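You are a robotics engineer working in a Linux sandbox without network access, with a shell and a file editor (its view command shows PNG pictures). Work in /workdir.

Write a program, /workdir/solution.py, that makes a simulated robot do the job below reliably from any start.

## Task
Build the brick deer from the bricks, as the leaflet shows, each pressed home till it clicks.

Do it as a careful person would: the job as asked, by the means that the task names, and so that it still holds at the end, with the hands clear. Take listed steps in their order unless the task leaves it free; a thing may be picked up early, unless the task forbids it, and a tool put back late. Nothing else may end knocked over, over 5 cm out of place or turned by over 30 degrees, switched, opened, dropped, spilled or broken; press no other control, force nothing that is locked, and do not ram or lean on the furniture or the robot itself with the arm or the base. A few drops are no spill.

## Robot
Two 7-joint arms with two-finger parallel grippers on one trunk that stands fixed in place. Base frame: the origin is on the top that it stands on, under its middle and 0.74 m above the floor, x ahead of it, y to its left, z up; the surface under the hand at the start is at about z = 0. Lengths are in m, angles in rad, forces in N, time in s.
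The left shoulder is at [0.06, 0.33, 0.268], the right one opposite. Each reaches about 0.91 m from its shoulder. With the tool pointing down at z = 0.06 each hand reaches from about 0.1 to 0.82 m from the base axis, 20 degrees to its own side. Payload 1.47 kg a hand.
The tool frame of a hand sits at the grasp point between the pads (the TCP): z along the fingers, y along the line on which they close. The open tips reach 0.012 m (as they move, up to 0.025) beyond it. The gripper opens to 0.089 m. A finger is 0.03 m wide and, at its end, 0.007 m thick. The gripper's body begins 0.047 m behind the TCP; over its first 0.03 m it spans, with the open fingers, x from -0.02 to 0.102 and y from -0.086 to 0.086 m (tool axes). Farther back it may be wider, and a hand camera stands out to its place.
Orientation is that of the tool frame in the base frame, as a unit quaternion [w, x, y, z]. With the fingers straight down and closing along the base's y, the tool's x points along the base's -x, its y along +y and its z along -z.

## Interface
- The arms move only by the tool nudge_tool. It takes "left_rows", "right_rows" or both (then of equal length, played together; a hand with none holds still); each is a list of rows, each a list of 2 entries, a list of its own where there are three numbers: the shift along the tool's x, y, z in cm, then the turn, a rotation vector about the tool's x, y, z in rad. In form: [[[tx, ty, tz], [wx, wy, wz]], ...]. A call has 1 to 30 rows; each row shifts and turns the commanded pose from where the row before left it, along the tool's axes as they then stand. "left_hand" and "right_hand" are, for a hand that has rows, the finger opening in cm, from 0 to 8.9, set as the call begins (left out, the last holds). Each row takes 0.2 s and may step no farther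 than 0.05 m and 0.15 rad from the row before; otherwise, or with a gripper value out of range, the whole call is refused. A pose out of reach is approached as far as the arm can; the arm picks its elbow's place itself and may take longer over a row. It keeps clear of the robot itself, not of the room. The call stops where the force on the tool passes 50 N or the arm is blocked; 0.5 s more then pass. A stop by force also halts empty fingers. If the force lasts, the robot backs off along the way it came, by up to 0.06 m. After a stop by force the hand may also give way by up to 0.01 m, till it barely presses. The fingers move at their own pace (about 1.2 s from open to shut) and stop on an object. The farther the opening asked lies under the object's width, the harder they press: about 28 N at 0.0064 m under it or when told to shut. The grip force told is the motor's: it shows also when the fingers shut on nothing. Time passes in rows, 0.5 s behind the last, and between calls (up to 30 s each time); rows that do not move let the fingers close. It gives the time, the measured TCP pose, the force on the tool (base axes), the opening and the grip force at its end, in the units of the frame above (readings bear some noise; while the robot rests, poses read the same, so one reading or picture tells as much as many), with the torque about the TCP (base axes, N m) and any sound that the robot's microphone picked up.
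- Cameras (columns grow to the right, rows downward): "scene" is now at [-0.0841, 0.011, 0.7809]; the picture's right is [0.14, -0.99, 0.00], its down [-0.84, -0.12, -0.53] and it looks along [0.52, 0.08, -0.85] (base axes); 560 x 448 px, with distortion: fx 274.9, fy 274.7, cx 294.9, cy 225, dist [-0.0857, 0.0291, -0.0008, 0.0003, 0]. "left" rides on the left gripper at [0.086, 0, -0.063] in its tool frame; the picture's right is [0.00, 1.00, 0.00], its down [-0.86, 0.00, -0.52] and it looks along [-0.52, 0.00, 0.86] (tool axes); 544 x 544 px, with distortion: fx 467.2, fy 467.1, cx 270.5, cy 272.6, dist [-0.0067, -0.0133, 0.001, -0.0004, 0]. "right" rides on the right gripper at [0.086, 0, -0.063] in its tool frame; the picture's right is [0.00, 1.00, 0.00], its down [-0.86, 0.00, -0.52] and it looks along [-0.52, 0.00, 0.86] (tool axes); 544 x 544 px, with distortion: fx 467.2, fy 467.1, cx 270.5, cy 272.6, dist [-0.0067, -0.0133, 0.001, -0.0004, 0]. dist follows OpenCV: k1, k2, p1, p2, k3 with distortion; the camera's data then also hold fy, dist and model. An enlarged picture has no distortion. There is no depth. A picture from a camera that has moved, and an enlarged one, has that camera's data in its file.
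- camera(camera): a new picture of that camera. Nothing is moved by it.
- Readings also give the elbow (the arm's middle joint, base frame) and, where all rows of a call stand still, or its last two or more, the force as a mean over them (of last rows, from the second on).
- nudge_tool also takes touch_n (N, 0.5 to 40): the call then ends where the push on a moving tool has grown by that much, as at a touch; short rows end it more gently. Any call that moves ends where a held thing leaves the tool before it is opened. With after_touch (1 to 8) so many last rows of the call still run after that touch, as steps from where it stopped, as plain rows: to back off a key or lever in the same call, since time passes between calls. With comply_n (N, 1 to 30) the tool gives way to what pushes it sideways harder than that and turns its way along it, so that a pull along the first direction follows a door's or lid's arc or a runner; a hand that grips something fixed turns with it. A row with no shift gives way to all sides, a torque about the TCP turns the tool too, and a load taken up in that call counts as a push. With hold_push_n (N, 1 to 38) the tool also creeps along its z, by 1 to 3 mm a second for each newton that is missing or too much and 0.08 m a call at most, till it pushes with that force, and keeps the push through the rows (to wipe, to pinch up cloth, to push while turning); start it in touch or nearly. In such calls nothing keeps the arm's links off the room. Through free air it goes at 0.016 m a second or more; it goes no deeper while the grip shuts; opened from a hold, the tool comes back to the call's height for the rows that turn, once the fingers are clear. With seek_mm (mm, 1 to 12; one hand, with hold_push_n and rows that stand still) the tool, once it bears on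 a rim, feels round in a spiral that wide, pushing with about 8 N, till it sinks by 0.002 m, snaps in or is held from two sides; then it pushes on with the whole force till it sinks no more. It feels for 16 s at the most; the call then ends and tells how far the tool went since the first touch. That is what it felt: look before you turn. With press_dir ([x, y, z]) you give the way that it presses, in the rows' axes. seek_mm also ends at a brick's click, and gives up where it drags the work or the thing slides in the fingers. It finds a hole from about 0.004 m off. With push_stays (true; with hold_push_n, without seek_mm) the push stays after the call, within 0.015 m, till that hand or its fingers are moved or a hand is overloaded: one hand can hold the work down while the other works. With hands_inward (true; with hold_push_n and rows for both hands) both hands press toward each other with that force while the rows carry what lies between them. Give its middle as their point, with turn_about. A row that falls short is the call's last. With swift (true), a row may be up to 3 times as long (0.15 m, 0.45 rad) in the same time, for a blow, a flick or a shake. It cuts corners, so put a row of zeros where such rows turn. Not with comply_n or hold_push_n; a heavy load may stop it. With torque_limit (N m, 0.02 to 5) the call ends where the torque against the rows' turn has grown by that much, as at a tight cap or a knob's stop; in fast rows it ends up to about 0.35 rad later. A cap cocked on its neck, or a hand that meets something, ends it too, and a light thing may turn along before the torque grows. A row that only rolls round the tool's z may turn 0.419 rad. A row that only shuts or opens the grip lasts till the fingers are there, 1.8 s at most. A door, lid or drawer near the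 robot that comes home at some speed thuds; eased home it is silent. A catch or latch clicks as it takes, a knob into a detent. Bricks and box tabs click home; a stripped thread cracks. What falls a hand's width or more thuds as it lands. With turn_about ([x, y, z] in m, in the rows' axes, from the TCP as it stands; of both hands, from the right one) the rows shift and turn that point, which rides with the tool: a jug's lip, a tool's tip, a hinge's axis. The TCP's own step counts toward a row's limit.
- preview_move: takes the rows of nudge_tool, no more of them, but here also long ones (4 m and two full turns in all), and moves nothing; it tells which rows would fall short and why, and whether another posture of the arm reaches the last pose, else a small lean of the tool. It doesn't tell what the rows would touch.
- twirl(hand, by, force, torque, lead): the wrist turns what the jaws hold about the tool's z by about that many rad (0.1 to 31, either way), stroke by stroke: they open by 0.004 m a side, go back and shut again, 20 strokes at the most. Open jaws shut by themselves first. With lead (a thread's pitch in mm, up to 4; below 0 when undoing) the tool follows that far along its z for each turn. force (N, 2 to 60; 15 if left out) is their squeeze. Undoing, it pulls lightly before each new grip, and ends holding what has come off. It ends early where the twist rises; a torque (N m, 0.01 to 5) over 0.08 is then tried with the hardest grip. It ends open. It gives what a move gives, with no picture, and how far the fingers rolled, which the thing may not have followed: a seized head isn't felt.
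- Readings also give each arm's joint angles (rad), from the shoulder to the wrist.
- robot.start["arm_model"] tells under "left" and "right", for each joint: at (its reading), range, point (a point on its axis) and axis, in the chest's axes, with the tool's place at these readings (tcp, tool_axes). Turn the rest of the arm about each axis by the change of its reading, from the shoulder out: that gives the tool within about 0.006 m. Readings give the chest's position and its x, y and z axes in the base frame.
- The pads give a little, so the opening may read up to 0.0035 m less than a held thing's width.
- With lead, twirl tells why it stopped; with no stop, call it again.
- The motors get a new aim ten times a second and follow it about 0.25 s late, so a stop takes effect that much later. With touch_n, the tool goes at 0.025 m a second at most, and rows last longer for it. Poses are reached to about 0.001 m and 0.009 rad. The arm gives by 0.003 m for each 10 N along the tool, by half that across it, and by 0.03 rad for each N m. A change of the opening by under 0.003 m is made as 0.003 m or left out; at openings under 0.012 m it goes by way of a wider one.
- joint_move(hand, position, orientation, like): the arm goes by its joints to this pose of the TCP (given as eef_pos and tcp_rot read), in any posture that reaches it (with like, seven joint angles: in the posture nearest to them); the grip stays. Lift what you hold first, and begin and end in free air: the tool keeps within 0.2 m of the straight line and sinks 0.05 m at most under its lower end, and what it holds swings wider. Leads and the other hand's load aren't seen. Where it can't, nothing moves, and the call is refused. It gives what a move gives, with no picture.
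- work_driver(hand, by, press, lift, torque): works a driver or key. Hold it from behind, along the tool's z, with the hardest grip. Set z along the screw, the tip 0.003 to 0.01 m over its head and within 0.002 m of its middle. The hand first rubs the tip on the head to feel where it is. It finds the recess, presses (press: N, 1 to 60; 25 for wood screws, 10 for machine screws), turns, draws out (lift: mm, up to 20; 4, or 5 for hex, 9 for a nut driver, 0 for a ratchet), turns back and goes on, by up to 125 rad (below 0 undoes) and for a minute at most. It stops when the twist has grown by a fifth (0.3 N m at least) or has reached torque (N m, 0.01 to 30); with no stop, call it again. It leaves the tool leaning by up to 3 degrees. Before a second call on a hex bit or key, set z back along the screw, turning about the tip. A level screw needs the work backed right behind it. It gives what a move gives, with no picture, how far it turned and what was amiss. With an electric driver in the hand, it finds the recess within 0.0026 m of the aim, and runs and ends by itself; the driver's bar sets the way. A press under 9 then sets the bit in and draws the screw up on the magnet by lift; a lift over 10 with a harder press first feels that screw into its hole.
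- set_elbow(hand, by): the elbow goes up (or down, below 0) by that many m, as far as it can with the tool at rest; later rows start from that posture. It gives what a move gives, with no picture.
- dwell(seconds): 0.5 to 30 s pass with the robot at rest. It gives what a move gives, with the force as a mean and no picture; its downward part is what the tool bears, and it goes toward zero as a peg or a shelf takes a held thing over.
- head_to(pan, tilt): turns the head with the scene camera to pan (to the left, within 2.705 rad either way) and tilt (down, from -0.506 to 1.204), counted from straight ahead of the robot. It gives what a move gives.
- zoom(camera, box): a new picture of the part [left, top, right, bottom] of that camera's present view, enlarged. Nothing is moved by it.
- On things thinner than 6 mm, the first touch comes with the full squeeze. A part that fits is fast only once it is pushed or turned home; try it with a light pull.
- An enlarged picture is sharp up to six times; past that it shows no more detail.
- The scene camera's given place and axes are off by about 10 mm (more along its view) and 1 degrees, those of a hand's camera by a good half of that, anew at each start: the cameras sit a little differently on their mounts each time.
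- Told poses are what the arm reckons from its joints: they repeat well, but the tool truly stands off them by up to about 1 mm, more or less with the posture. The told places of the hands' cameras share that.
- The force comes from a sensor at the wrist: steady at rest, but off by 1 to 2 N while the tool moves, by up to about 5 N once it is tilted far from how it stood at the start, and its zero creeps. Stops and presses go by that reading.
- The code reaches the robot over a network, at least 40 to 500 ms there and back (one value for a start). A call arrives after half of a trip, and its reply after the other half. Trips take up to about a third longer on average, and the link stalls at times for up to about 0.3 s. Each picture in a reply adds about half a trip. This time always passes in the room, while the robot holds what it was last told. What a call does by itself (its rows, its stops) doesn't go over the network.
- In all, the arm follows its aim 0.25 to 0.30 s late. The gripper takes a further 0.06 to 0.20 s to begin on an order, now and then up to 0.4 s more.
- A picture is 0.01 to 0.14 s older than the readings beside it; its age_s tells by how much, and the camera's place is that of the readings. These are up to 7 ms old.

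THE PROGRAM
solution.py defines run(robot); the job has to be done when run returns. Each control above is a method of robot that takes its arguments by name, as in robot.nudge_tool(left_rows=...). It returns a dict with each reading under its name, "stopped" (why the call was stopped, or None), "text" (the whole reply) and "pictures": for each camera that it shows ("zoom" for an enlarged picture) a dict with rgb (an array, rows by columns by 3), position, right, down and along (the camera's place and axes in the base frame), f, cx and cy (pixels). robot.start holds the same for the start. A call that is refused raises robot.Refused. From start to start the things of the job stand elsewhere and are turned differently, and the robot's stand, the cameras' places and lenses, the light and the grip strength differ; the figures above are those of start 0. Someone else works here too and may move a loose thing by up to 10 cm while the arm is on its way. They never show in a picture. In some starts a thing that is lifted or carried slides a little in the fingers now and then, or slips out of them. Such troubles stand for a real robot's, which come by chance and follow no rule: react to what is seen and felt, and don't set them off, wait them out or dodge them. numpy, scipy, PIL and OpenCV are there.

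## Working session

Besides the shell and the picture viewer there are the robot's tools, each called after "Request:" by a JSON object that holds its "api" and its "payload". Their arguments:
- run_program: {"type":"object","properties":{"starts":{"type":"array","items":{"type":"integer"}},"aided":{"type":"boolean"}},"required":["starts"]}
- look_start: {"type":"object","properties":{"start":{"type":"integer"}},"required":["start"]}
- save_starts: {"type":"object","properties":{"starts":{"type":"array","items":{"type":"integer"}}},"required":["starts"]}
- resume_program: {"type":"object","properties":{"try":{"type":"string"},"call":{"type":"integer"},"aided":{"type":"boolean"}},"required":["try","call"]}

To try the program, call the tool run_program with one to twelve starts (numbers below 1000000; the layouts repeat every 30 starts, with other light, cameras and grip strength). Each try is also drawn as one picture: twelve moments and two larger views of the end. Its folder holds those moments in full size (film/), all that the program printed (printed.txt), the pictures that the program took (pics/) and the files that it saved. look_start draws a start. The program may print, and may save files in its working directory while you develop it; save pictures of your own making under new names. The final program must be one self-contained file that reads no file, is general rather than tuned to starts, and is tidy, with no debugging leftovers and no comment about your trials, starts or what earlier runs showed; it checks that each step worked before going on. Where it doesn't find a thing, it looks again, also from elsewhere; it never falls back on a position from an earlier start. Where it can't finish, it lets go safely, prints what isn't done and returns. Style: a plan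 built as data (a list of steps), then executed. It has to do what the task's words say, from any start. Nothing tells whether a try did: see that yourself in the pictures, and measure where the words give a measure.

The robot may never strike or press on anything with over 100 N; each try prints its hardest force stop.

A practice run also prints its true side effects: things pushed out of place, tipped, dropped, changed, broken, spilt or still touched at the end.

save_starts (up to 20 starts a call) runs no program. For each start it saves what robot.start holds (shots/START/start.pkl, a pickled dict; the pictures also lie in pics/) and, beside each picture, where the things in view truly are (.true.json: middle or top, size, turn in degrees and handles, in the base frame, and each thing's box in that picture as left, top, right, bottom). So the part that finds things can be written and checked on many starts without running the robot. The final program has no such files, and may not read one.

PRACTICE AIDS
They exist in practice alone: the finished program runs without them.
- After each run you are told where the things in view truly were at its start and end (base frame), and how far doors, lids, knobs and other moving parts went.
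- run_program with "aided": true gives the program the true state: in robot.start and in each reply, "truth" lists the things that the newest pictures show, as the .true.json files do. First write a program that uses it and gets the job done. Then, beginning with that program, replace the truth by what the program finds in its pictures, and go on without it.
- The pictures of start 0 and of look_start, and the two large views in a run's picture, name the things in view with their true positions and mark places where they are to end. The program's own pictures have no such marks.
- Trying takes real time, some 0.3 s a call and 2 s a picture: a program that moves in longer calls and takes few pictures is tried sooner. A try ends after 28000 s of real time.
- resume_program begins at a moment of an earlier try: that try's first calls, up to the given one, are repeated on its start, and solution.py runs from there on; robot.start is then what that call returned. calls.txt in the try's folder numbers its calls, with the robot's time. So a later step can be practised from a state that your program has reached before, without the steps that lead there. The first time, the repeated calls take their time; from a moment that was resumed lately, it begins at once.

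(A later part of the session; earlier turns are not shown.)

```bash
cd /workdir && cat src/55_bricks.py src/60_table.py src/65_lookout.py
```

```text
# ---------------------------------------------------------------- finding loose bricks

SHAPES = {kind.solid: kind.symmetry for kind in KINDS.values()}
KIND_NAMES = {(kind.solid, kind.colour): name for name, kind in KINDS.items()}
ON_TABLE = (0.004, 0.004, 0.0004, 0.002, 0.002, 0.12)


def main_directions(view, pixels):
    """The likeliest directions on the table, up to a quarter turn, of the edges at these pixels."""
    xx, xy, yy = view.tensor[pixels[:, 1], pixels[:, 0]].T
    angle = np.arctan2(2 * xy, xx - yy) / 2
    along = view.ground(pixels + np.c_[-np.sin(angle), np.cos(angle)], 0.015) - view.ground(pixels, 0.015)
    yaws = np.arctan2(along[:, 1], along[:, 0])
    weights = np.minimum(np.sqrt(xx + yy), 12 * view.noise) ** 2
    trials = np.radians(np.arange(90))
    votes = np.exp(6 * (np.cos(4 * (yaws - trials[:, None])) - 1)) @ weights
    peaks = np.flatnonzero((votes >= np.roll(votes, 1)) & (votes > np.roll(votes, -1)) & (votes > 0.55 * votes.max()))
    return trials[peaks[np.argsort(-votes[peaks])][:2]]


def slide_into(view, solid, frame, blob):
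    """Slides a solid's outline about inside a blob's bounds: the best merit and the pose that has it."""
    scale = view.scale(frame[:3, 3])
    corners = view.project(apply(frame, solid.hull))
    low = blob.min(0) - corners.min(0) - 0.005 * scale
    high = blob.max(0) - corners.max(0) + 0.005 * scale
    if (high < low).any():
        return -np.inf, frame
    step = max(1.5, 0.0012 * scale)
    shifts = np.dstack(np.meshgrid(*map(np.arange, low, high + step, (step, step)))).reshape(-1, 2)
    lines = outline(view, [Body(solid, np.eye(4))], frame)
    placed = apply(frame, lines.points[::2])
    normals = view.normals(placed, lines.tangents[::2] @ frame[:3, :3].T)
    strength = view.edge_strength(view.project(placed) + shifts[:, None], normals) ** 2
    merits = (strength / (strength + 20) - 0.25).sum(1)
    middle = apply(frame, solid.middle)
    return merits.max(), pose(view.ground(view.project(middle) + shifts[merits.argmax()], middle[2]) - middle) @ frame


def merit(found):
    return (found.agrees - 0.3).sum()


def colour_of(view, body, table):
    """The name of a body's colour, judged against the table's."""
    core = ~grown(~view.mask([body]), 1.5) & ~view.blocked
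    if core.sum() < 20:
        return None
    red, green, blue = (view.smooth[core] / table).T
    if np.mean((red - green) / (red + green + 0.1) - (green - blue) / (green + blue + 0.1)) < -0.042:
        return "beige"
    if np.percentile(red + green + blue, 15) > 3 * 0.62:
        return "white"
    return "brown" if np.percentile((red - blue) / (red + blue + 0.1), 75) > 0.135 else "black"


def explain(view, blob, covers, table):
    """The kind of brick and the fit that explain most of a blob's edges, or None."""
    x, y, _ = view.ground(blob.mean(0), 0.012)
    yaws = main_directions(view, blob)
    guesses = [(*slide_into(view, solid, flat(x, y, yaw + quarter * np.pi / 2), blob), solid)
               for solid, symmetry in SHAPES.items() for yaw in yaws for quarter in range(4 // symmetry)]
    guesses = sorted((guess for guess in guesses if guess[0] > 0), key=lambda guess: -guess[0])
    fits = []
    for value, frame, solid in guesses[:8]:
        if len(fits) < 4 and value > 0.3 * guesses[0][0]:
            name = KIND_NAMES.get((solid, colour_of(view, Body(solid, frame), table)))
            if name:
                fits.append((name, fit(view, [Body(solid, np.eye(4))], frame, ON_TABLE, NEAR_EDGE, covers)))
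    return max(fits, key=lambda pair: merit(pair[1]), default=None)


def sharp_edges(view):
    """The pixels on edges that are sharper than a shadow's."""
    ridges = cv2.morphologyEx(view.slope, cv2.MORPH_TOPHAT, cv2.getStructuringElement(cv2.MORPH_ELLIPSE, (7, 7)))
    return ridges > 2.5 * view.noise + 0.006 * view.smooth.mean(2)


def find_bricks(view, allowed, covers):
    """The loose bricks that the view shows wholly, as (kind, fit), and the blobs that are left unexplained."""
    scale = view.scale(view.ground(view.centre))
    edges = allowed & sharp_edges(view)
    busy = binary_fill_holes(~grown(~grown(edges, 0.004 * scale), 0.004 * scale)) & allowed
    least = (0.009 * scale) ** 2
    waiting, found, left = blobs(busy, least), [], []
    while waiting:
        blob = waiting.pop()
        whole = np.zeros_like(busy)
        whole[blob[:, 1], blob[:, 0]] = True
        around = grown(whole, 0.012 * scale) & allowed & ~grown(busy, 0.004 * scale)
        best = None
        if around.any() and np.ptp(view.ground(blob), axis=0).max() < 0.22:
            best = explain(view, blob, covers, np.median(view.smooth[around], axis=0) + 1)
        if best is None or best[1].support < 0.42:
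            left.append(blob)
            continue
        body = Body(KINDS[best[0]].solid, best[1].pose)
        halo = grown(view.mask([body]), 0.003 * view.scale(body.pose[:3, 3]) + 1)
        rest = blobs(whole & ~halo, least)
        cut = not view.clear(np.argwhere(grown(whole, 0.002 * scale))[:, ::-1]).all()
        if (cut and rest) or view.clear(np.argwhere(halo)[:, ::-1]).mean() < 0.98 or (whole & halo).sum() < 0.5 * halo.sum():
            left.append(blob)
        else:
            found.append(best)
            waiting += rest
    return found, left
# ---------------------------------------------------------------- what is known of the table

CELL = 0.02
TRAVEL_MARGIN = 0.025
CUP = block(0.08, 0.08, 0.1, spacing=0.05)
Loose = namedtuple("Loose", "kind pose distance")


def body_of(brick):
    return Body(KINDS[brick.kind].solid, brick.pose)


def middle_of(brick):
    return apply(brick.pose, KINDS[brick.kind].solid.middle)


class Table:
    """Where things are, and how much each cell of the table's top is worth a look."""

    def __init__(self, rig, leaflet, wall, cups):
        self.rig, self.leaflet, self.cups = rig, leaflet, cups
        beside = min(-apply(inverse(wall), arm.shoulder)[0] for arm in rig.arms)
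        self.wall = wall @ pose((max(0.135 - beside, 0), 0, 0))
        self.base = None
        rig.table = self  #dev
        self.built, self.loose = [], []
        cells = apply(wall, list(itertools.product(np.arange(-0.81, 0, CELL), np.arange(-0.57, 0.58, CELL), [0])))
        reach = np.min([np.linalg.norm((cells - arm.shoulder)[:, :2], axis=1) for arm in rig.arms], axis=0)
        self.cells = cells[self.covers(cells) & (reach < 0.95) & (cells[:, 0] > -0.1)]
        self.interest = np.full(len(self.cells), 0.3)
        self.patience = np.ones(len(self.cells))

    def covers(self, points):
        """Which of these points lie on the part of the table where bricks can be."""
        local = apply(inverse(self.wall), points)
        return (local[..., 0] < -0.03) & (local[..., 0] > -0.82) & (np.abs(local[..., 1]) < 0.58)

    def near(self, point, radius):
        return np.linalg.norm(self.cells[:, :2] - point[:2], axis=1) < radius

    def work(self):
        """The base plate and what stands on it, in the plate's frame."""
        return [Body(BASE, np.eye(4))] + self.built

    def standing(self):
        return [] if self.base is None else moved(self.base, self.work())

    def furniture(self):
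        """The leaflet, the cups and the post's foot, for what they hide from a camera."""
        post = [Body(block(*2 * np.add(box.half, 0.008), spacing=0.03), raised(box.pose, -box.half[2] - 0.008))
                for box in head_post(self.rig.pan)[0]]
        return [Body(LEAFLET, self.leaflet)] + [Body(CUP, cup) for cup in self.cups] + post

    def links(self, arm, joints):
        """Balls that cover what a hand's camera can see of the robot, apart from its own fingers."""
        partner = self.rig.other(arm)
        return np.vstack([head_post(self.rig.pan)[1], arm.cover(joints, 0.012)[:18], partner.cover(partner.joints, 0.012)])

    def missing(self, steps):
        """The kinds of brick that these steps need more of than are known to lie about."""
        return Counter(step.kind for step in steps) - Counter(brick.kind for brick in self.loose)

    def forget(self, brick):
        self.loose = [known for known in self.loose if known is not brick]

    def space(self, arm, opening, held=None, margin=0.001, without=None, other=None):
        """What an arm must keep clear of; the other arm is taken as parked unless its posture is given."""
        boxes, balls = head_post(self.rig.pan)
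        boxes += [Box(self.leaflet @ SHEET @ pose((0.06, 0, 0.1485)), (0.06, 0.21, 0.1485), 0.015),
                  Box(self.wall @ pose((0.5, 0, 0.5)), (0.5, 2, 1), 0.0)]
        boxes += [box_around(Body(CUP, cup), 0.02) for cup in self.cups]
        boxes += [box_around(body, margin) for body in self.standing()]
        if margin >= TRAVEL_MARGIN:
            boxes.append(Box(np.eye(4), (2, 2, 0.02), margin))
        else:
            boxes += [box_around(body_of(brick), margin) for brick in self.loose if brick is not without]
        partner = self.rig.other(arm)
        cover = partner.cover(partner.parked() if other is None else other, 0.012)
        return Space(arm, boxes, np.vstack([balls, cover]), opening, held)
# ---------------------------------------------------------------- moving about and looking

VIEW_YAWS = np.arange(8) * np.pi / 4
PLUMB = 0.54
LYING_BASE = (0.004, 0.004, 0.0004, 0.002, 0.002, 0.03)
SEARCH_VIEWS = 14


def travel(table, arm, joints):
    """Takes an arm to a posture through free air, after parking the other one."""
    partner = table.rig.other(arm)
    legs = [(arm, joints)]
    if np.abs(partner.joints - partner.parked()).max() > 0.4:
        legs.insert(0, (partner, partner.parked()))
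    for mover, goal in legs:
        space = table.space(mover, mover.opening, mover.held, TRAVEL_MARGIN, other=table.rig.other(mover).joints)
        route = next(filter(None, (space.route(mover.joints, goal, attempt) for attempt in range(4))), None)
        if route is None:
            raise Setback(f"there is no clear way for the {mover.name} arm")
        for posture in route:
            table.rig.swing(mover, posture)
        log("  travel", mover.name, len(route), np.abs(mover.joints - goal).max().round(2), space.clearance(np.array([mover.joints, goal])))  #dev


def scene_view(rig):
    """The scene camera's picture, with its colour cast removed and the robot blocked out."""
    picture = rig.picture("scene")
    plain = View(picture)
    ahead = (np.abs(plain.ground(plain.pixels())[..., :2] - (0.3, 0)) < (0.15, 0.2)).all(-1)
    view = View(picture, tint=table_tint(plain, ahead))
    view.blocked = view.mask(balls=np.vstack([head_post(rig.pan)[1]] + [arm.cover(arm.joints, 0.015) for arm in rig.arms]))
    return view


def look_over_room(rig):
    """Raises both arms out of the scene camera's way, and finds the leaflet, the wall and the cup."""
    for arm in rig.arms:
        rig.swing(arm, arm.parked())
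    view = scene_view(rig)
    leaflet, score = find_leaflet(view)
    for pan in (0.0, -0.6, 0.6):
        if score < 0.9:
            rig.call("head_to", pan=pan, tilt=1.0)
            view = scene_view(rig)
            leaflet, score = find_leaflet(view)
    log("leaflet", p6(leaflet), score)  #dev
    if score < 0.7:
        raise Setback("the leaflet is not to be seen")
    wall = find_wall(view, leaflet)
    local = apply(inverse(wall), view.ground(view.pixels()))
    top = (local[..., 0] < 0.15) & (local[..., 0] > -0.85) & (np.abs(local[..., 1]) < 0.85) & ~view.blocked
    return Table(rig, leaflet, wall, find_cups(view, top & ~grown(view.mask([Body(LEAFLET, leaflet)]), 6))), view


def sharpness(distances):
    """How well bricks are told apart from these distances, from 0 to 1."""
    return np.interp(distances, (0.2, 0.45, 0.6, 0.8), (0.98, 0.9, 0.5, 0.0))


class Lookout:
    """Looks for things and keeps what is known of the table up to date."""

    def __init__(self, rig, table):
        self.rig, self.table = rig, table
        self.chance = np.random.default_rng(0)

    def look(self, arm, box=None):
        view = self.rig.look(arm, box)
        bodies = fingers(arm.tool, arm.opening) + self.table.furniture()
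        view.blocked = grown(view.mask(bodies, self.table.links(arm, arm.joints)), 5)
        if arm.held is not None:
            view.blocked |= grown(view.mask(moved(arm.tool, [arm.held])), 20)
        return view

    def open_top(self, view):
        return self.table.covers(view.ground(view.pixels())) & ~view.blocked

    def vantage(self, arms, aims, distances, points, weights, leans=(PLUMB, 0.2), avoid=()):
        """Moves one of the arms to where its camera sees most of the weighted points; gives that arm."""
        options = []
        for arm in arms:
            goals = np.array([arm.facing(*way) for way in itertools.product(aims, distances, VIEW_YAWS, leans)])
            goals = goals[np.linalg.norm(arm.wrists(goals), axis=1) < WRIST_REACH - 0.02]
            hidden = arm.camera(np.eye(4)).mask(fingers(np.eye(4), arm.opening) + [arm.held] * bool(arm.held))

            def worth(tool, arm=arm, hidden=hidden):
                camera = arm.camera(tool)
                pixels = camera.project(points)
                columns, rows = np.clip(pixels, 0, camera.shape - 1).astype(int).T
                shown = camera.shows(pixels, 35) & ~hidden[rows, columns]
                novelty = min([gap(tool, used)[1] / 2 for used in avoid] + [1]) + 0.05
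                return weights * shown * sharpness(np.linalg.norm(points - camera.eye, axis=1)) * novelty

            goals = goals[np.argsort([-worth(goal).sum() for goal in goals])[:90]]
            joints, which = arm.postures(goals, (0.0, 0.5, -0.5))
            if not len(which):
                continue
            free = self.table.space(arm, arm.opening, arm.held, TRAVEL_MARGIN).clearance(joints) > 0.02
            handicaps = np.exp(-0.04 * arm.effort(arm.joints, joints) - 0.15 * arm.strain(joints)) * free
            for goal in np.unique(which[free])[:40]:
                best = np.argmax(handicaps * (which == goal))
                camera = arm.camera(goals[goal])
                blocked = hidden_by(self.table.furniture() + self.table.standing(), camera.eye, points)
                blocked |= camera.meets(self.table.links(arm, joints[best])[:-len(hand_balls(0)) - len(LINK_BALLS)],
                                        points - camera.eye)
                options.append((worth(goals[goal])[~blocked].sum() * handicaps[best], arm, joints[best]))
        for gain, arm, joints in sorted(options, key=lambda option: -option[0])[:1]:
            if gain > 0:
                travel(self.table, arm, joints)
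                return arm
        raise Setback("there is no place to look from")

    def take_hints(self, view):
        """Takes the base's rough pose, and where else something lies, from the scene camera."""
        table = self.table
        view.blocked |= grown(view.mask(table.furniture()), 3)
        allowed = self.open_top(view)
        base = find_base(view, allowed)
        if base is not None:
            table.base = base[0] if table.base is None else nearest([base[0], base[0] @ flat(0, 0, np.pi)], table.base)
            allowed &= ~grown(view.mask(table.standing()), 3)
        pixels = view.project(table.cells)
        marked = sample(np.float32(grown(sharp_edges(view) & allowed, 3)), pixels)
        table.interest = np.where(sample(np.float32(allowed), pixels) > 0.5, 0.03 + 2 * marked, 0.3)
        return base is not None

    def green_misfit(self, view, base):
        """The area (cm2) in which the view's green and the base's pose disagree."""
        scale = view.scale(base[:3, 3])
        margin = 0.004 * scale + 0.008 * view.f
        plate = view.mask([Body(BASE, base)])
        judged = self.open_top(view) & ~grown(view.mask(moved(base, self.table.built)), margin)
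        judged &= ~view.mask([Body(LEAFLET, self.table.leaflet @ pose((-0.025, y, 0))) for y in (-0.025, 0.025)])
        green = cv2.morphologyEx(np.uint8(view.greenness() > 0.07), cv2.MORPH_OPEN, np.ones((3, 3))) > 0
        wrong = (green & ~grown(plate, margin)) | (~grown(~plate, margin) & ~grown(green, margin))
        return (wrong & judged).sum() / (0.01 * scale) ** 2

    def fit_base(self, view, freedom=LYING_BASE, depths=(0.0,)):
        """Finds the base, with what stands on it, in a view that shows all of it; gives the fit or None.

        depths: how much farther than the camera's place suggests the base may seem to be.
        """
        table = self.table
        rough = find_base(view, self.open_top(view))
        if rough is None or not rough[1]:
            return None
        turns = [rough[0], rough[0] @ flat(0, 0, np.pi)]
        turns = turns if len(table.built) % 2 or len(table.built) > 5 else [nearest(turns, table.base)]
        guesses = [pose(depth * unit(turn[:3, 3] - view.eye)) @ turn for turn in turns for depth in depths]
        level = freedom[:3] + (0.0001, 0.0001, 0.03)
        found = max((fit(view, table.work(), guess, level, 0.005) for guess in guesses), key=merit)
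        for _ in range(2):
            found = fit(view, table.work(), found.pose, freedom, 0.001)
        log("  base fit", p6(found.pose), round(found.support, 2), round(self.green_misfit(view, found.pose), 1))  #dev
        return found if found.support > 0.35 and self.green_misfit(view, found.pose) < 4 else None

    def face_base(self, arms, avoid=()):
        corners = apply(self.table.base, BASE.corners * (1.15, 1.25, 0) + (0, 0, 0.011))
        return self.vantage(arms, [self.table.base[:3, 3]], (0.27, 0.33, 0.42, 0.52), corners, 1.0, (0.0, 0.9), avoid)

    def spot_base(self):
        """Looks for the base with the scene camera."""
        for arm in self.rig.arms:
            if np.abs(arm.joints - arm.parked()).max() > 0.4:
                travel(self.table, arm, arm.parked())
        for pan in (None, 0.0, -0.6, 0.6):
            if pan is not None:
                self.rig.call("head_to", pan=pan, tilt=1.0)
            if self.take_hints(scene_view(self.rig)):
                return
        raise Setback("the base plate is not to be seen")

    def calibrate(self, arm):
        """Finds how the hand's camera sits and what its colour cast is, from three views of the base."""
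        sightings, tools = [], []
        for _ in range(8):
            self.face_base([arm], tools[-2:])
            tools.append(arm.tool)
            if len(tools) == 1:
                view = self.look(arm)
                arm.tint = table_tint(view, self.open_top(view))
            view = self.look(arm)
            found = self.fit_base(view, (0.005, 0.005, 0.008, 0.02, 0.02, 0.03), np.linspace(-0.036, 0.036, 13))
            if found is None:
                self.spot_base()
                continue
            sightings = sightings[-2:] + [(view.told, inverse(view.pose) @ found.pose)]
            self.table.base = levelled(found.pose)
            if len(sightings) == 3:
                correction, base, misfit = mount_correction(sightings, self.table.base)
                log("calibrated", arm.name, p6(correction), p6(base), round(misfit, 1), arm.tint)  #dev
                if misfit < 4:
                    arm.correction, self.table.base = correction, base
                    return
        raise Setback(f"the {arm.name} hand's camera could not be calibrated")

    def study_leaflet(self):
        """Looks at the leaflet from near by, to keep clear of it by a small margin."""
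        table = self.table
        border = on_sheet(list(itertools.product((-0.225, 0, 0.225), (-0.01, 0.15, 0.31))))
        border = apply(table.leaflet, border - (0.04, 0, 0) + (0, 0, 0.02))
        arm = self.vantage(self.rig.arms, [border.mean(0)], (0.45, 0.52, 0.6), border, 1.0, (-0.3, 0.0, PLUMB, 1.0))
        view = self.rig.look(arm)
        view.blocked = grown(view.mask(fingers(arm.tool, arm.opening), table.links(arm, arm.joints)), 5)
        leaflet, score = settle_leaflet(view, table.leaflet, 0.08)
        log("leaflet", p6(leaflet), score)  #dev
        if score > 0.3:
            table.leaflet = leaflet

    def locate_base(self):
        """Finds the base again after it was moved."""
        for _ in range(3):
            found = self.fit_base(self.look(self.face_base(self.rig.arms)))
            if found is not None:
                self.table.base = levelled(found.pose)
                return
            self.spot_base()
        raise Setback("the base plate could not be found again")

    def recheck(self, view, brick, allowed):
        """Fits a brick again near where it was; gives it, or None if it is not there."""
        solid = KINDS[brick.kind].solid
        covers = self.table.standing() + [body_of(other) for other in self.table.loose if other is not brick]
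        found = fit(view, [Body(solid, np.eye(4))], brick.pose, ON_TABLE, 0.004, covers)
        body = Body(solid, found.pose)
        inside, scale = view.mask([body]), view.scale(found.pose[:3, 3])
        around = grown(inside, 0.016 * scale) & ~grown(inside, 0.006 * scale) & allowed
        if found.support < 0.42 or not around.any():
            return None
        if colour_of(view, body, np.median(view.smooth[around], axis=0) + 1) != KINDS[brick.kind].colour:
            return None
        return Loose(brick.kind, found.pose, np.linalg.norm(found.pose[:3, 3] - view.eye))

    def survey(self, arm):
        """Takes a picture and notes the loose bricks in it; gives the view."""
        table = self.table
        view = self.look(arm)
        misfit = self.green_misfit(view, table.base)
        if misfit > 4:
            log("  green misfit", misfit)  #dev
            raise BaseMoved("the base plate is not where it was")
        allowed = self.open_top(view) & ~grown(view.mask(table.standing()), 0.003 * view.scale(table.base[:3, 3]) + 2)
        found, left = find_bricks(view, allowed, table.standing())
        fresh = [Loose(kind, seen.pose, np.linalg.norm(seen.pose[:3, 3] - view.eye)) for kind, seen in found]
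        puzzling = np.zeros_like(allowed)
        for blob in left:
            puzzling[blob[:, 1], blob[:, 0]] = True
        pixels = view.project(table.cells)
        distances = np.linalg.norm(table.cells - view.eye, axis=1)
        shown = sample(np.float32(~grown(~allowed, 4)), pixels) > 0.5
        doubtful = sample(np.float32(grown(puzzling, 8)), pixels) > 0.5
        table.interest[shown] *= 1 - sharpness(distances[shown])
        table.interest[doubtful] = np.maximum(table.interest, table.patience)[doubtful]
        table.patience[doubtful & shown] *= 0.4
        kept = [self.reconcile(view, allowed, puzzling, brick, fresh) for brick in table.loose]
        table.loose = [brick for brick in kept if brick is not None] + fresh
        log("  survey", arm.name, len(found), len(left), "known", len(table.loose), "green", round(misfit, 1))  #dev
        return view

    def reconcile(self, view, allowed, puzzling, brick, fresh):
        """What is to be kept of a known brick after a new view; removes poorer sightings of it from fresh."""
        middle = middle_of(brick)
        distance = np.linalg.norm(middle - view.eye)
        poorer = distance > max(0.3, 1.3 * brick.distance)
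        for i, other in enumerate(fresh):
            if np.linalg.norm(middle_of(other) - middle) < 0.018:
                if poorer:
                    del fresh[i]
                return brick if poorer else None
        pixels = np.round(view.project(apply(brick.pose, KINDS[brick.kind].solid.corners))).astype(int)
        inside = view.mask([body_of(brick)])
        if not view.shows(pixels).all() or allowed[inside].mean() < 0.7:
            return brick
        if puzzling[inside].mean() > 0.15:
            return brick if distance > 0.3 else self.recheck(view, brick, allowed)
        again = self.recheck(view, brick, allowed)
        if again is None:
            log("  gone", brick.kind, p6(brick.pose))  #dev
            self.table.interest[self.table.near(middle, 0.13)] += 0.5
        return again

    def search(self, steps, views=SEARCH_VIEWS):
        """Looks about until the bricks for these steps are known; tells whether they are."""
        table = self.table
        for _ in range(views):
            if not table.missing(steps):
                break
            aims = table.cells[self.chance.choice(len(table.cells), 10, p=table.interest / table.interest.sum())]
            self.survey(self.vantage(self.rig.arms, aims, (0.25, 0.42), table.cells + (0, 0, 0.011), table.interest))
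        return not table.missing(steps)
```

```bash
cd /workdir && cat src/70_moves.py src/80_builder.py; cat devlog.py ed.py rp.py build.sh
```

```text
# ---------------------------------------------------------------- choosing grips and postures

FINGER_HALF = 0.015
OVERLAP = 0.0112
TIP_OVER_TABLE = 0.0014
HOVER = 0.06
ROOMY, SNUG = 0.018, 0.008
LEAST_ROOM = 0.003
UPRIGHT = (0.0,)
FETCHING_LEANS = (0.0, 0.25, -0.25, 0.5, 0.75, 1.0, 1.2)

Grip = namedtuple("Grip", "tool width lean")
Approach = namedtuple("Approach", "goal joints cost")
Take = namedtuple("Take", "arm brick grip opening approach")


def grips(brick, leans):
    """Tool poses, in a lying brick's frame, that take it by two of its side faces."""
    solid = KINDS[brick.kind].solid
    x, y, _ = middle_of(brick)
    top = apply(brick.pose, solid.corners)[:, 2].max()
    result = []
    for axis, side, lean in itertools.product((1, 0), (1, -1), leans):
        way, width = side * brick.pose[:3, axis], solid.size[axis]
        if abs(way[2]) > 0.1 or width > 0.07 or (axis == 0 and KINDS[brick.kind].symmetry == 1):
            continue
        share, dip = np.clip(lean / 0.5, -1, 1), FINGER_HALF * abs(np.sin(lean))
        height = max(TIP_OVER_TABLE, top - OVERLAP - dip) + dip * (1 - abs(share))
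        tip = downward((x, y, height), np.arctan2(way[1], way[0]) + np.pi / 2, lean)
        result.append(Grip(inverse(brick.pose) @ tip @ pose((share * FINGER_HALF, 0, -finger_reach(width))), width, lean))
    return result


def alike(kind, frame):
    """The poses in which a brick looks the same as in this one."""
    count = KINDS[kind].symmetry
    return [frame @ flat(0, 0, 2 * np.pi * i / count) for i in range(count)]


def just_over(goal):
    return raised(goal, 0.024)


def hover_over(goal):
    return just_over(goal) @ pose((0, 0, -HOVER))


def approaches(space, goals):
    """For each goal, the best posture over it from which the tool can glide down to it, or None."""
    arm, goals = space.arm, np.array(goals)
    result = [None] * len(goals)
    joints, which = arm.postures(goals)
    if not len(which):
        return result
    strain = arm.strain(joints)
    joints, low = space.glide(joints, just_over(goals[which]))
    joints[low > 0], high = space.glide(joints[low > 0], hover_over(goals[which[low > 0]]))
    room = low.copy()
    room[low > 0] = np.minimum(low[low > 0], high)
    costs = np.maximum(strain, arm.strain(joints)) + 100 * np.maximum(0.022 - room, 0)
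    for i in np.argsort(-costs):
        if room[i] > LEAST_ROOM:
            result[which[i]] = Approach(goals[which[i]], joints[i], costs[i])
    return result


def cheapest(options):
    return min(filter(None, options), key=lambda option: option.cost, default=None)


class Planner:
    """Chooses the arm, the grip and the postures with which a brick is taken and put."""

    def __init__(self, rig, table):
        self.rig, self.table = rig, table

    def takes(self, brick, leans, arms=None):
        """The ways in which a loose brick can be taken."""
        result = []
        for arm in arms or self.rig.arms:
            options = grips(brick, leans)
            for width in {grip.width for grip in options}:
                left = [grip for grip in options if grip.width == width]
                for spare, extra in ((ROOMY, 0.0), (SNUG, 1.0)):
                    space = self.table.space(arm, width + spare, without=brick)
                    found = approaches(space, [brick.pose @ grip.tool for grip in left])
                    result += [Take(arm, brick, grip, width + spare, way._replace(cost=way.cost + extra + abs(grip.lean)))
                               for grip, way in zip(left, found) if way]
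                    left = [grip for grip, way in zip(left, found) if not way]
        return sorted(result, key=lambda take: take.approach.cost)

    def seating(self, arm, step, tool, width):
        """The best way to bring a step's brick to its seat, given the tool's pose in the brick's frame."""
        seats = alike(step.kind, self.table.base @ seat_of(step))
        return cheapest(approaches(self.table.space(arm, width + SNUG), [seat @ tool for seat in seats]))

    def direct(self, step, bricks, leans=UPRIGHT):
        """The best way to take one of these bricks so that the same hand can press it home, or None."""
        best, lowest = None, np.inf
        for take in sorted((take for brick in bricks for take in self.takes(brick, leans)),
                           key=lambda take: take.approach.cost):
            if take.approach.cost >= lowest:
                break
            way = self.seating(take.arm, step, take.grip.tool, take.grip.width)
            if way is not None:
                solid = KINDS[step.kind].solid
                cost = take.approach.cost + way.cost + (take.grip.width > solid.size[:2].min())
                cost += 0.05 * take.arm.effort(take.approach.joints, way.joints)
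                if cost < lowest:
                    best, lowest = take, cost
        return best

    def spots(self, without):
        """Free places on the table, those first that are handy for both arms."""
        table = self.table
        cells = table.cells[::3]
        free = np.min([box_distance(box, cells + (0, 0, 0.01)) for box in table.space(self.rig.arms[0], 0, without=without).boxes], 0)
        beside = np.linalg.norm(cells - table.base[:3, 3], axis=1)
        reaches = np.array([np.linalg.norm((cells - arm.shoulder)[:, :2], axis=1) for arm in self.rig.arms])
        costs = np.abs(reaches - 0.48).max(0) + 3 * np.maximum(0.08 - free, 0) + 2 * np.maximum(0.2 - beside, 0)
        chosen = []
        for i in np.argsort(costs):
            if free[i] > 0.035 and all(np.linalg.norm(cells[i] - other) > 0.06 for other in chosen) and len(chosen) < 10:
                chosen.append(cells[i])
        return chosen

    def laying(self, arm, step, tool, width, without=None):
        """A way to lay a held brick where a hand can take it straight to its seat, or None."""
        table = self.table
        space = table.space(arm, width + ROOMY, Body(KINDS[step.kind].solid, inverse(tool)), without=without)
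        for x, y, _ in self.spots(without):
            ways = approaches(space, [flat(x, y, yaw) @ tool for yaw in VIEW_YAWS])
            for way in sorted(filter(None, ways), key=lambda way: way.cost)[:3]:
                if self.direct(step, [Loose(step.kind, way.goal @ inverse(tool), 0.0)]) is not None:
                    return way
        return None

    def relay(self, step, bricks):
        """A way to take one of these bricks so that it can be laid down for a better grip."""
        takes = [take for brick in bricks for take in self.takes(brick, FETCHING_LEANS)]
        for take in sorted(takes, key=lambda take: take.approach.cost)[:6]:
            if self.laying(take.arm, step, take.grip.tool, take.grip.width, take.brick) is not None:
                return take
        raise Setback(f"no hand can reach the {step.kind}")
# ---------------------------------------------------------------- seeing a held brick and its seat

CLOSE_UP = (100, 120, 440, 460)
LEVEL = (0.002, 0.002, 0.002, 1e-5, 1e-5, 0.03)
TILTED = (0.002, 0.001, 0.003, 0.003, 0.06, 0.02)


def slid_poses(view, arm, covers):
    """The likeliest poses for a held brick that may have slid and turned between the fingers."""
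    best = []
    for depth, tilt in itertools.product(np.arange(-0.009, 0.01, 0.003), np.arange(-0.32, 0.33, 0.08)):
        middle = arm.tool @ pose((0, 0, depth), (0, tilt, 0))
        lines = outline(view, [arm.held], middle, covers)
        if len(lines.points) > 24:
            frames = flat_grid(middle, np.linspace(-0.012, 0.012, 49), np.linspace(-0.0015, 0.0015, 5), [0])
            scores = edge_scores(view, frames, lines.points[::2], lines.tangents[::2])
            best.append((scores.max(), frames[scores.argmax()]))
    return [frame for _, frame in sorted(best, key=lambda pair: -pair[0])[:5]]


def see_held(view, arm, thorough):
    """The held brick as the view shows it, in the tool's frame; a tilt too slight to be sure of is left out."""
    covers = fingers(arm.tool, arm.opening)
    found = fit(view, [arm.held], arm.tool, TILTED, 0.002, covers)
    if thorough or found.support < 0.42:
        others = [fit(view, [arm.held], frame, TILTED, NEAR_EDGE, covers) for frame in slid_poses(view, arm, covers)]
        found = max([found] + others, key=merit)
    change = inverse(arm.tool) @ found.pose
    log("  held", p6(change), round(found.support, 2))  #dev
    if found.support < 0.3:
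        raise Setback("the brick is not to be made out in the hand")
    corners = apply(arm.held.pose, arm.held.solid.corners)
    if abs(turn_of(change)[1]) * np.ptp(corners[:, 0]) < 0.001:
        shift = apply(change, corners.mean(0)) - corners.mean(0)
        change = inverse(arm.tool) @ fit(view, [arm.held], arm.tool @ pose(shift), LEVEL, NEAR_EDGE, covers).pose
    return Body(arm.held.solid, change @ arm.held.pose)


def see_work(view, arm, table, step, reach):
    """Fits the bricks about a step's seat, and corrects the base's pose by them; gives the fit."""
    seat = seat_of(step)
    upper = [body for body in moved(inverse(seat), table.work()) if body.pose[2, 3] + body.solid.high[2] > -0.022]
    covers = fingers(arm.tool, arm.opening) + (moved(arm.tool, [arm.held]) if arm.held else [])
    found = fit(view, upper, table.base @ seat, LEVEL, reach, covers)
    log("  seat", p6(inverse(table.base @ seat) @ found.pose)[[0, 1, 2, 5]], round(found.support, 2))  #dev
    if found.support < 0.35:
        raise BaseMoved("the work is not where it was")
    table.base = found.pose @ inverse(seat)
    return found


# ---------------------------------------------------------------- building

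GUARD = 5
SIGHTING_HEIGHT = 0.009
LAST_HEIGHT = 0.0056
DITHER = [(0, 0, 0), (0, 0, 0), (0.0008, 0, 0), (-0.0008, 0, 0), (0, 0.0008, 0), (0, -0.0008, 0)]
GRIP_LIMIT, FINGERTIP_LIMIT = 24, 42
TRIES = 12


class Builder:
    """Takes bricks and presses them home."""

    def __init__(self, rig, table, lookout):
        self.rig, self.table, self.lookout = rig, table, lookout
        self.planner = Planner(rig, table)
        self.base_lost = False
        self.good_grip = False
        self.descent = None

    def holder(self):
        return next((arm for arm in self.rig.arms if arm.held is not None), None)

    def creep(self, arm, goal):
        """Moves the tool in a straight line, ready to stop at a touch."""
        self.descent = self.descent or (arm, arm.tool)
        if self.rig.glide(arm, goal, step=0.02, touch_n=GUARD)["stopped"]:
            log("  creep stopped", arm.force, p6(inverse(goal) @ arm.tool))  #dev
            raise Setback(f"the {arm.name} hand was stopped on its way down")

    def rise(self):
        """Takes the hand that has crept down among the bricks straight up, and back to where it came from."""
        (arm, hover), self.descent = self.descent, None
        height = (hover @ pose((0, 0, HOVER)) - arm.tool)[2, 3]
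        if height > 0.001:
            self.rig.glide(arm, raised(arm.tool, height), step=0.012, rest=0)
        self.rig.glide(arm, hover, rest=0)

    def check_way(self, arm, space, goals):
        joints = arm.joints[None]
        for goal in goals:
            joints, room = space.glide(joints, goal[None])
            if room[0] < 0.001:
                raise Setback("the way down is not clear")

    def holds(self, arm):
        return abs(arm.opening - np.ptp(apply(arm.held.pose, arm.held.solid.corners)[:, 1])) < 0.0035

    def check_hold(self, arm):
        if not self.holds(arm):
            raise Setback(f"the brick is not in the {arm.name} hand")

    def carry(self, arm, joints):
        """Carries the held brick to a posture and sees how it sits in the hand; gives a view from there."""
        travel(self.table, arm, joints)
        self.check_hold(arm)
        arm.held = see_held(self.rig.look(arm, CLOSE_UP), arm, True)
        return self.lookout.survey(arm)

    def take(self, take):
        """Grips a loose brick and lifts it."""
        rig, table, arm, kind = self.rig, self.table, take.arm, take.brick.kind
        log(" take", kind, arm.name, p6(take.brick.pose), take.grip.lean, round(take.grip.width, 3), round(take.approach.cost, 2))  #dev
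        rig.set_fingers(arm, take.opening)
        travel(table, arm, take.approach.joints)
        self.lookout.survey(arm)
        brick = next((brick for brick in table.loose
                      if brick.kind == kind and np.linalg.norm(middle_of(brick) - middle_of(take.brick)) < 0.012), None)
        if brick is None:
            raise Setback(f"the {kind} is not where it was")
        goal = nearest(alike(kind, brick.pose), take.brick.pose) @ take.grip.tool
        self.check_way(arm, table.space(arm, take.opening, without=brick), [just_over(goal), goal])
        self.creep(arm, just_over(goal))
        view = self.lookout.look(arm, CLOSE_UP)
        seen = self.lookout.recheck(view, brick, ~view.blocked)
        table.forget(brick)
        table.interest[table.near(middle_of(brick), 0.13)] += 0.1
        table.interest[table.near(middle_of(brick), 0.13 if seen is None else 0.03)] += 0.5
        if seen is None:
            raise Setback(f"the {kind} is not where it was")
        lying = nearest(alike(kind, seen.pose), take.brick.pose)
        lying = raised(lying, take.brick.pose[2, 3] - lying[2, 3])
        log("  moved by", p6(inverse(goal) @ lying @ take.grip.tool)[[0, 1, 5]], "from survey", p6(inverse(take.brick.pose) @ lying)[[0, 1, 5]])  #dev
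        goal = lying @ take.grip.tool
        if gap(arm.tool, just_over(goal))[0] > 0.002:
            self.creep(arm, just_over(goal))
        self.creep(arm, goal)
        rig.set_fingers(arm, 0.0)
        off = inverse(goal) @ arm.tool
        actual = take.grip.tool @ pose(off[:3, 3] * (1, 0, 1), turn_of(off) * (0, 1, 0))
        log("  gripped", arm.opening, p6(off), arm.force)  #dev
        arm.held, self.good_grip = Body(KINDS[kind].solid, inverse(actual)), take.grip.lean == 0
        self.check_hold(arm)
        self.rise()
        self.check_hold(arm)
        table.interest[table.near(middle_of(brick), 0.03)] *= 0.1

    def home(self, arm, step):
        """The tool's pose with the held brick in its seat."""
        seat = nearest(alike(step.kind, self.table.base @ seat_of(step)), arm.tool @ arm.held.pose)
        return seat @ inverse(arm.held.pose)

    def sight(self, arm, step):
        """Looks at the held brick and its seat together; gives the tool's pose with the brick in its seat."""
        self.check_hold(arm)
        view = self.rig.look(arm, CLOSE_UP)
        arm.held = see_held(view, arm, False)
        see_work(view, arm, self.table, step, 0.004)
        return self.home(arm, step)

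    def line_up(self, arm, step):
        """Brings the held brick to a little over its studs; gives the tool's pose with the brick in its seat."""
        home = self.home(arm, step)
        for _ in range(4):
            self.creep(arm, raised(home, SIGHTING_HEIGHT))
            before, home = home, self.sight(arm, step)
            if gap(before, home)[0] < 0.002 and gap(before, home)[1] < 0.02:
                return home
        raise Setback("the brick does not keep still over its seat")

    def steady(self, arm, goal):
        """Brings the held brick to a near place more exactly than one move does; the tool keeps its tilt."""
        for count, gain in enumerate((0.8, 0.7, 0.6, 0.6)):
            shift = ((goal - arm.tool) @ arm.held.pose)[:3, 3]
            turn = turn_of(goal @ inverse(arm.tool)) * (0, 0, 1)
            log("  at", (1000 * shift).round(2), np.degrees(turn[2]).round(2))  #dev
            if count and np.linalg.norm(shift[:2]) + abs(turn[2]) * arm.held.solid.size[0] / 2 < 0.00055:
                break
            self.rig.shift(arm, shift * (gain, gain, 0.9), turn * gain)

    def press(self, arm, zero, limit, unsure=False):
        """Comes down to a touch, presses harder and harder till a click or the limit, and eases off again.

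        A brick that sits right on its studs sinks a little under a light push. Tells whether it did;
        if it was unsure to sit right and does not sink, it is not pressed hard.
        """
        rig, start, ordered, clicks = self.rig, arm.tool, arm.ordered, self.rig.clicks
        for _ in range(7):
            if (arm.force - zero)[2] > 1.5:
                break
            rig.shift(arm, (start - arm.tool)[:3, 3] * (0.5, 0.5, 0) - (0, 0, 0.0012))
        touch, sank = arm.tool, not unsure
        for _ in range(24):
            load, depth = arm.force - zero, (touch - arm.tool)[2, 3]
            sank |= depth > 0.00015 and load[2] < 16
            log("   press", load, p6(inverse(start) @ arm.tool), "click" * (rig.clicks > clicks))  #dev
            if rig.clicks > clicks or load[2] > (limit - 1 if sank else 12) or depth > 0.0055:
                break
            rig.bear(arm, touch[:3, 3], (-load[0], -load[1], min(6, 2 + limit - load[2])))
        lead = arm.ordered - ordered - np.r_[(arm.tool - start)[:3, 3], 0, 0, 0]
        rig.shift(arm, -lead[:3], -lead[3:])
        log("   ease", arm.force - zero, p6(inverse(start) @ arm.tool), (1000 * lead[:3]).round(1))  #dev
        self.table.base = pose((arm.tool - touch)[:3, 3] * (1, 1, 0)) @ self.table.base
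        return sank

    def press_from_above(self, arm, limit):
        """Lets go of a brick that takes more force than the grip can give, and presses on it with shut fingers.

        If it does not click, the hand holds it again.
        """
        rig, grip, opening, clicks = self.rig, arm.tool, arm.opening + SNUG, self.rig.clicks
        top = apply(grip @ arm.held.pose, (0, 0, arm.held.solid.high[2] + STUD_HEIGHT))
        over = pose(top - apply(grip, (0, 0, finger_reach(0) + 0.004))) @ grip
        rig.set_fingers(arm, opening)
        rig.glide(arm, raised(grip, over[2, 3] - grip[2, 3] + 0.002), step=0.01)
        rig.set_fingers(arm, 0.0)
        rig.glide(arm, over)
        self.press(arm, arm.force, limit)
        drift = pose((arm.tool - over)[:3, 3] * (1, 1, 0))
        rig.shift(arm, (0, 0, 0.006))
        rig.set_fingers(arm, opening)
        if rig.clicks == clicks:
            self.creep(arm, drift @ grip)
            rig.set_fingers(arm, 0.0)

    def seat(self, arm, step, offset):
        """Has one go at pressing the held brick home; tells whether it is."""
        rig = self.rig
        home = self.line_up(arm, step)
        zero, clicks = arm.force, rig.clicks
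        self.steady(arm, raised(home, LAST_HEIGHT) @ pose(offset))
        sank = self.press(arm, zero, min(GRIP_LIMIT, 6 + 4.5 * step.studs), True)
        if rig.clicks > clicks:  #dev
            keep = arm.held, self.table.base; log("  BIAS", step.kind, p6(inverse(self.sight(arm, step)) @ arm.tool)); arm.held, self.table.base = keep  #dev
        if sank and rig.clicks == clicks:
            self.check_hold(arm)
            arm.held = see_held(rig.look(arm, CLOSE_UP), arm, True)
            self.press_from_above(arm, min(FINGERTIP_LIMIT, 8 + 7 * step.studs))
        return rig.clicks > clicks or (sank and (arm.tool - self.sight(arm, step))[2, 3] < 0.001)

    def put(self, arm, step, way):
        """Carries the held brick to its seat and presses it home."""
        rig, table = self.rig, self.table
        see_work(self.carry(arm, way.joints), arm, table, step, 0.007)
        opening = arm.opening + SNUG
        self.check_way(arm, table.space(arm, opening), [self.home(arm, step)])
        for offset in DITHER:
            if self.seat(arm, step, offset):
                rig.set_fingers(arm, opening)
                arm.held = None
                table.built.append(Body(KINDS[step.kind].solid, seat_of(step)))
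                return self.rise()
            rig.shift(arm, (0, 0, 0.004))
        self.good_grip = False
        raise Setback("the brick does not click")

    def confirm(self, step):
        """Checks by sight that the last brick sits in its seat."""
        table = self.table
        arm = min(self.rig.arms, key=lambda arm: gap(arm.tool, table.base)[0])
        for _ in range(3):
            found = see_work(self.lookout.survey(arm), arm, table, step, 0.005)
            table.base = levelled(table.base)
            own = found.agrees[found.outline.owner == found.outline.owner.max()]
            log("  confirm", len(own), own.mean().round(2))  #dev
            if own.mean() > 0.3:
                return True
            arm = self.lookout.face_base(self.rig.arms, [arm.tool])
        table.built.pop()
        table.interest[table.near(table.base[:3, 3], 0.25)] += 0.5
        return False

    def lay_down(self, arm, step):
        """Sets the held brick down on the table, where it can be taken with a good grip."""
        rig, table = self.rig, self.table
        way = self.planner.laying(arm, step, inverse(arm.held.pose), arm.opening)
        if way is None:
            raise Setback(f"there is no place to lay the {step.kind}")
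        place = way.goal @ arm.held.pose
        log(" lay", p6(place))  #dev
        self.carry(arm, way.joints)
        goal = place @ inverse(arm.held.pose)
        self.check_way(arm, table.space(arm, arm.opening + ROOMY, arm.held), [just_over(goal), raised(goal, 0.003)])
        self.creep(arm, raised(goal, 0.005))
        rig.glide(arm, raised(goal, -0.001), touch_n=2)
        self.check_hold(arm)
        rig.set_fingers(arm, arm.opening + ROOMY)
        arm.held = None
        table.loose.append(Loose(step.kind, place, 0.25))
        self.rise()

    def recover(self):
        """Notes a lost brick, lifts the hands out of tight places, and finds the base again if it was lost."""
        rig, table = self.rig, self.table
        table.base = levelled(table.base)
        for arm in rig.arms:
            if arm.held is not None and not self.holds(arm):
                log("  LOST at", p6(arm.tool), arm.opening)  #dev
                table.interest[table.near(arm.tool[:3, 3], 0.15)] += 1
                arm.held = None
                rig.set_fingers(arm, min(arm.opening + SNUG, WIDE_OPEN))
        if self.descent is not None:
            self.rise()
        if self.base_lost:
            self.lookout.locate_base()
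            self.base_lost = False

    def advance(self, step):
        """Has one go at a step; a brick that is not gripped right for its seat is laid down to be taken anew."""
        planner = self.planner
        if self.holder() is None:
            if not self.lookout.search([step]):
                raise Setback(f"no {step.kind} is to be found")
            bricks = [brick for brick in self.table.loose if brick.kind == step.kind]
            self.take(planner.direct(step, bricks) or planner.relay(step, bricks))
        arm = self.holder()
        way = planner.seating(arm, step, inverse(arm.held.pose), arm.opening) if self.good_grip else None
        if way is None:
            self.lay_down(arm, step)
        else:
            self.put(arm, step, way)

    def build(self, step):
        """Does a step of the plan, trying again after setbacks; tells whether it is done."""
        count = len(self.table.built)
        for _ in range(TRIES):
            log("STEP", step.name, "call", self.rig.calls)  #dev
            try:
                self.recover()
                if len(self.table.built) == count:
                    self.advance(step)
                if len(self.table.built) > count and self.confirm(step):
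                    return True
            except Setback as setback:
                log("SETBACK", setback)  #dev
                self.base_lost |= isinstance(setback, BaseMoved)
                print(f"{step.name}: {setback}")
        return False

    def leave(self, step):
        """Lays down what is still held and takes the hands away."""
        self.base_lost = False
        self.recover()
        if self.holder() is not None:
            self.lay_down(self.holder(), step)
        for arm in self.rig.arms:
            travel(self.table, arm, arm.parked())


def prepare(rig):
    """Gets to know the room and the cameras."""
    table, view = look_over_room(rig)
    lookout = Lookout(rig, table)
    if not lookout.take_hints(view):
        lookout.spot_base()
    for arm in rig.arms:
        lookout.calibrate(arm)
    lookout.study_leaflet()
    return Builder(rig, table, lookout)


def run(robot):
    undone = list(PLAN)
    try:
        builder = prepare(Rig(robot))
        while undone and builder.build(undone[0]):
            undone.pop(0)
        builder.leave(undone[0] if undone else None)
    except Setback as setback:
        print("Stopped:", setback)
    print("Not done: " + ", ".join(step.name for step in undone) if undone else "The deer is built.")
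import time, os
np.set_printoptions(precision=4, suppress=True, linewidth=200)
LOG = []
PICS = [3]
def p6(T): return np.r_[T[:3, 3] * 1000, np.degrees(turn_of(T))].round(2)
def log(*a):
    if not LOG: LOG.append(open('log.txt' if __name__ != 'dev' else '/tmp/log.txt', 'w'))
    print(*a, file=LOG[0], flush=True)
import pickle
SOLIDS = {k: v.solid for k, v in KINDS.items()}
def name_of(solid): return [k for k, v in SOLIDS.items() if v is solid][0]
def dump(rig):
    t = getattr(rig, 'table', None)
    if t is None or not LOG or __name__ == 'dev': return
    rig.shots = getattr(rig, 'shots', 0) + 1
    st = dict(call=rig.calls, pan=rig.pan, arms=[{k: getattr(a, k) for k in 'tool joints opening force correction tint mount'.split()} for a in rig.arms],
              held=[a.held and (name_of(a.held.solid), a.held.pose) for a in rig.arms], built=len(t.built), loose=[tuple(b) for b in t.loose],
              table={k: getattr(t, k) for k in 'leaflet wall cups base'.split()}, cells=np.float32(t.cells) if rig.shots == 1 else None, interest=np.float16(t.interest))
    with open('states.pkl', 'ab') as f: pickle.dump(st, f)
def restore(rig, st, cells):
    t = Table(rig, st['table']['leaflet'], st['table']['wall'], st['table']['cups']); t.__dict__.update(st['table'])
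    t.cells, t.interest, t.patience = np.float64(cells), np.float64(st['interest']) + 1e-6, np.ones(len(cells))
    t.built = [Body(KINDS[s.kind].solid, seat_of(s)) for s in PLAN[:st['built']]]; t.loose = [Loose(*b) for b in st['loose']]; rig.pan = st['pan']
    for a, d, h in zip(rig.arms, st['arms'], st['held']):
        a.__dict__.update(d); a.held = h and Body(SOLIDS[h[0]], h[1])
    return t
def sub(f,a,b,n=1):
    f='/workdir/src/'+[x for x in __import__('os').listdir('/workdir/src') if x.startswith(f)][0]
    s=open(f).read(); assert s.count(a)>=1,(f,a); open(f,'w').write(s.replace(a,b) if n==0 else s.replace(a,b,n))
def between(f,a,b,new):
    f='/workdir/src/'+[x for x in __import__('os').listdir('/workdir/src') if x.startswith(f)][0]
    s=open(f).read(); i=s.index(a); j=s.index(b,i) if b else len(s); open(f,'w').write(s[:i]+new+s[j:])
from dv import *
import dev
class R:
    class Refused(Exception): pass
class Run:
    def __init__(self,d):
        self.d=d=glob.glob('runs/'+d+'*')[0] if not d.startswith('runs') else d; self.s=int(d.split('start')[1].split('_')[0]); self.st=[]
        with open(d+'/states.pkl','rb') as f:
            try:
                while 1: self.st.append(pickle.load(f))
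            except EOFError: pass
        self.fs=sorted(glob.glob(d+'/pics/*.png'),key=lambda f:int(f.split('/')[-1].split('_')[0]))[-len(self.st):]
        k=self.s if os.path.exists(f'shots/{self.s}') else self.s%30
        self.start=start(k)
    def index(self,call): return int(np.argmin([abs(s['call']-call) for s in self.st]))
    def at(self,i):
        r=R(); r.start=self.start; rig=Rig(r); t=restore(rig,self.st[i],self.st[0]['cells']); lo=Lookout(rig,t); b=Builder(rig,t,lo)
        pic=load(self.fs[i]); rig.picture=lambda *a,**k: pic
        arm=min(rig.arms,key=lambda a:np.linalg.norm((a.tool@a.mount)[:3,3]-pic['position']))
        b.carried=arm.held and name_of(arm.held.solid)
        return rig,t,lo,b,arm,View(pic,arm.correction,arm.tint)
#!/bin/bash
# [FINAL=1] build.sh [extra files appended for experiments]
cd /workdir; python3 - "$@" <<'P'
import glob,sys,os
text='\n\n'.join(open(f).read().rstrip('\n')+'\n' for f in sorted(glob.glob('src/*.py')))
if os.environ.get('FINAL'):
    text=''.join(l for l in text.splitlines(True) if not l.rstrip().endswith('#dev'))
else:
    text+='\n\n'+open('devlog.py').read()
open('dev.py','w').write(text)
for f in sys.argv[1:]: text+='\n\n'+open(f).read()
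open('solution.py','w').write(text)
P
```

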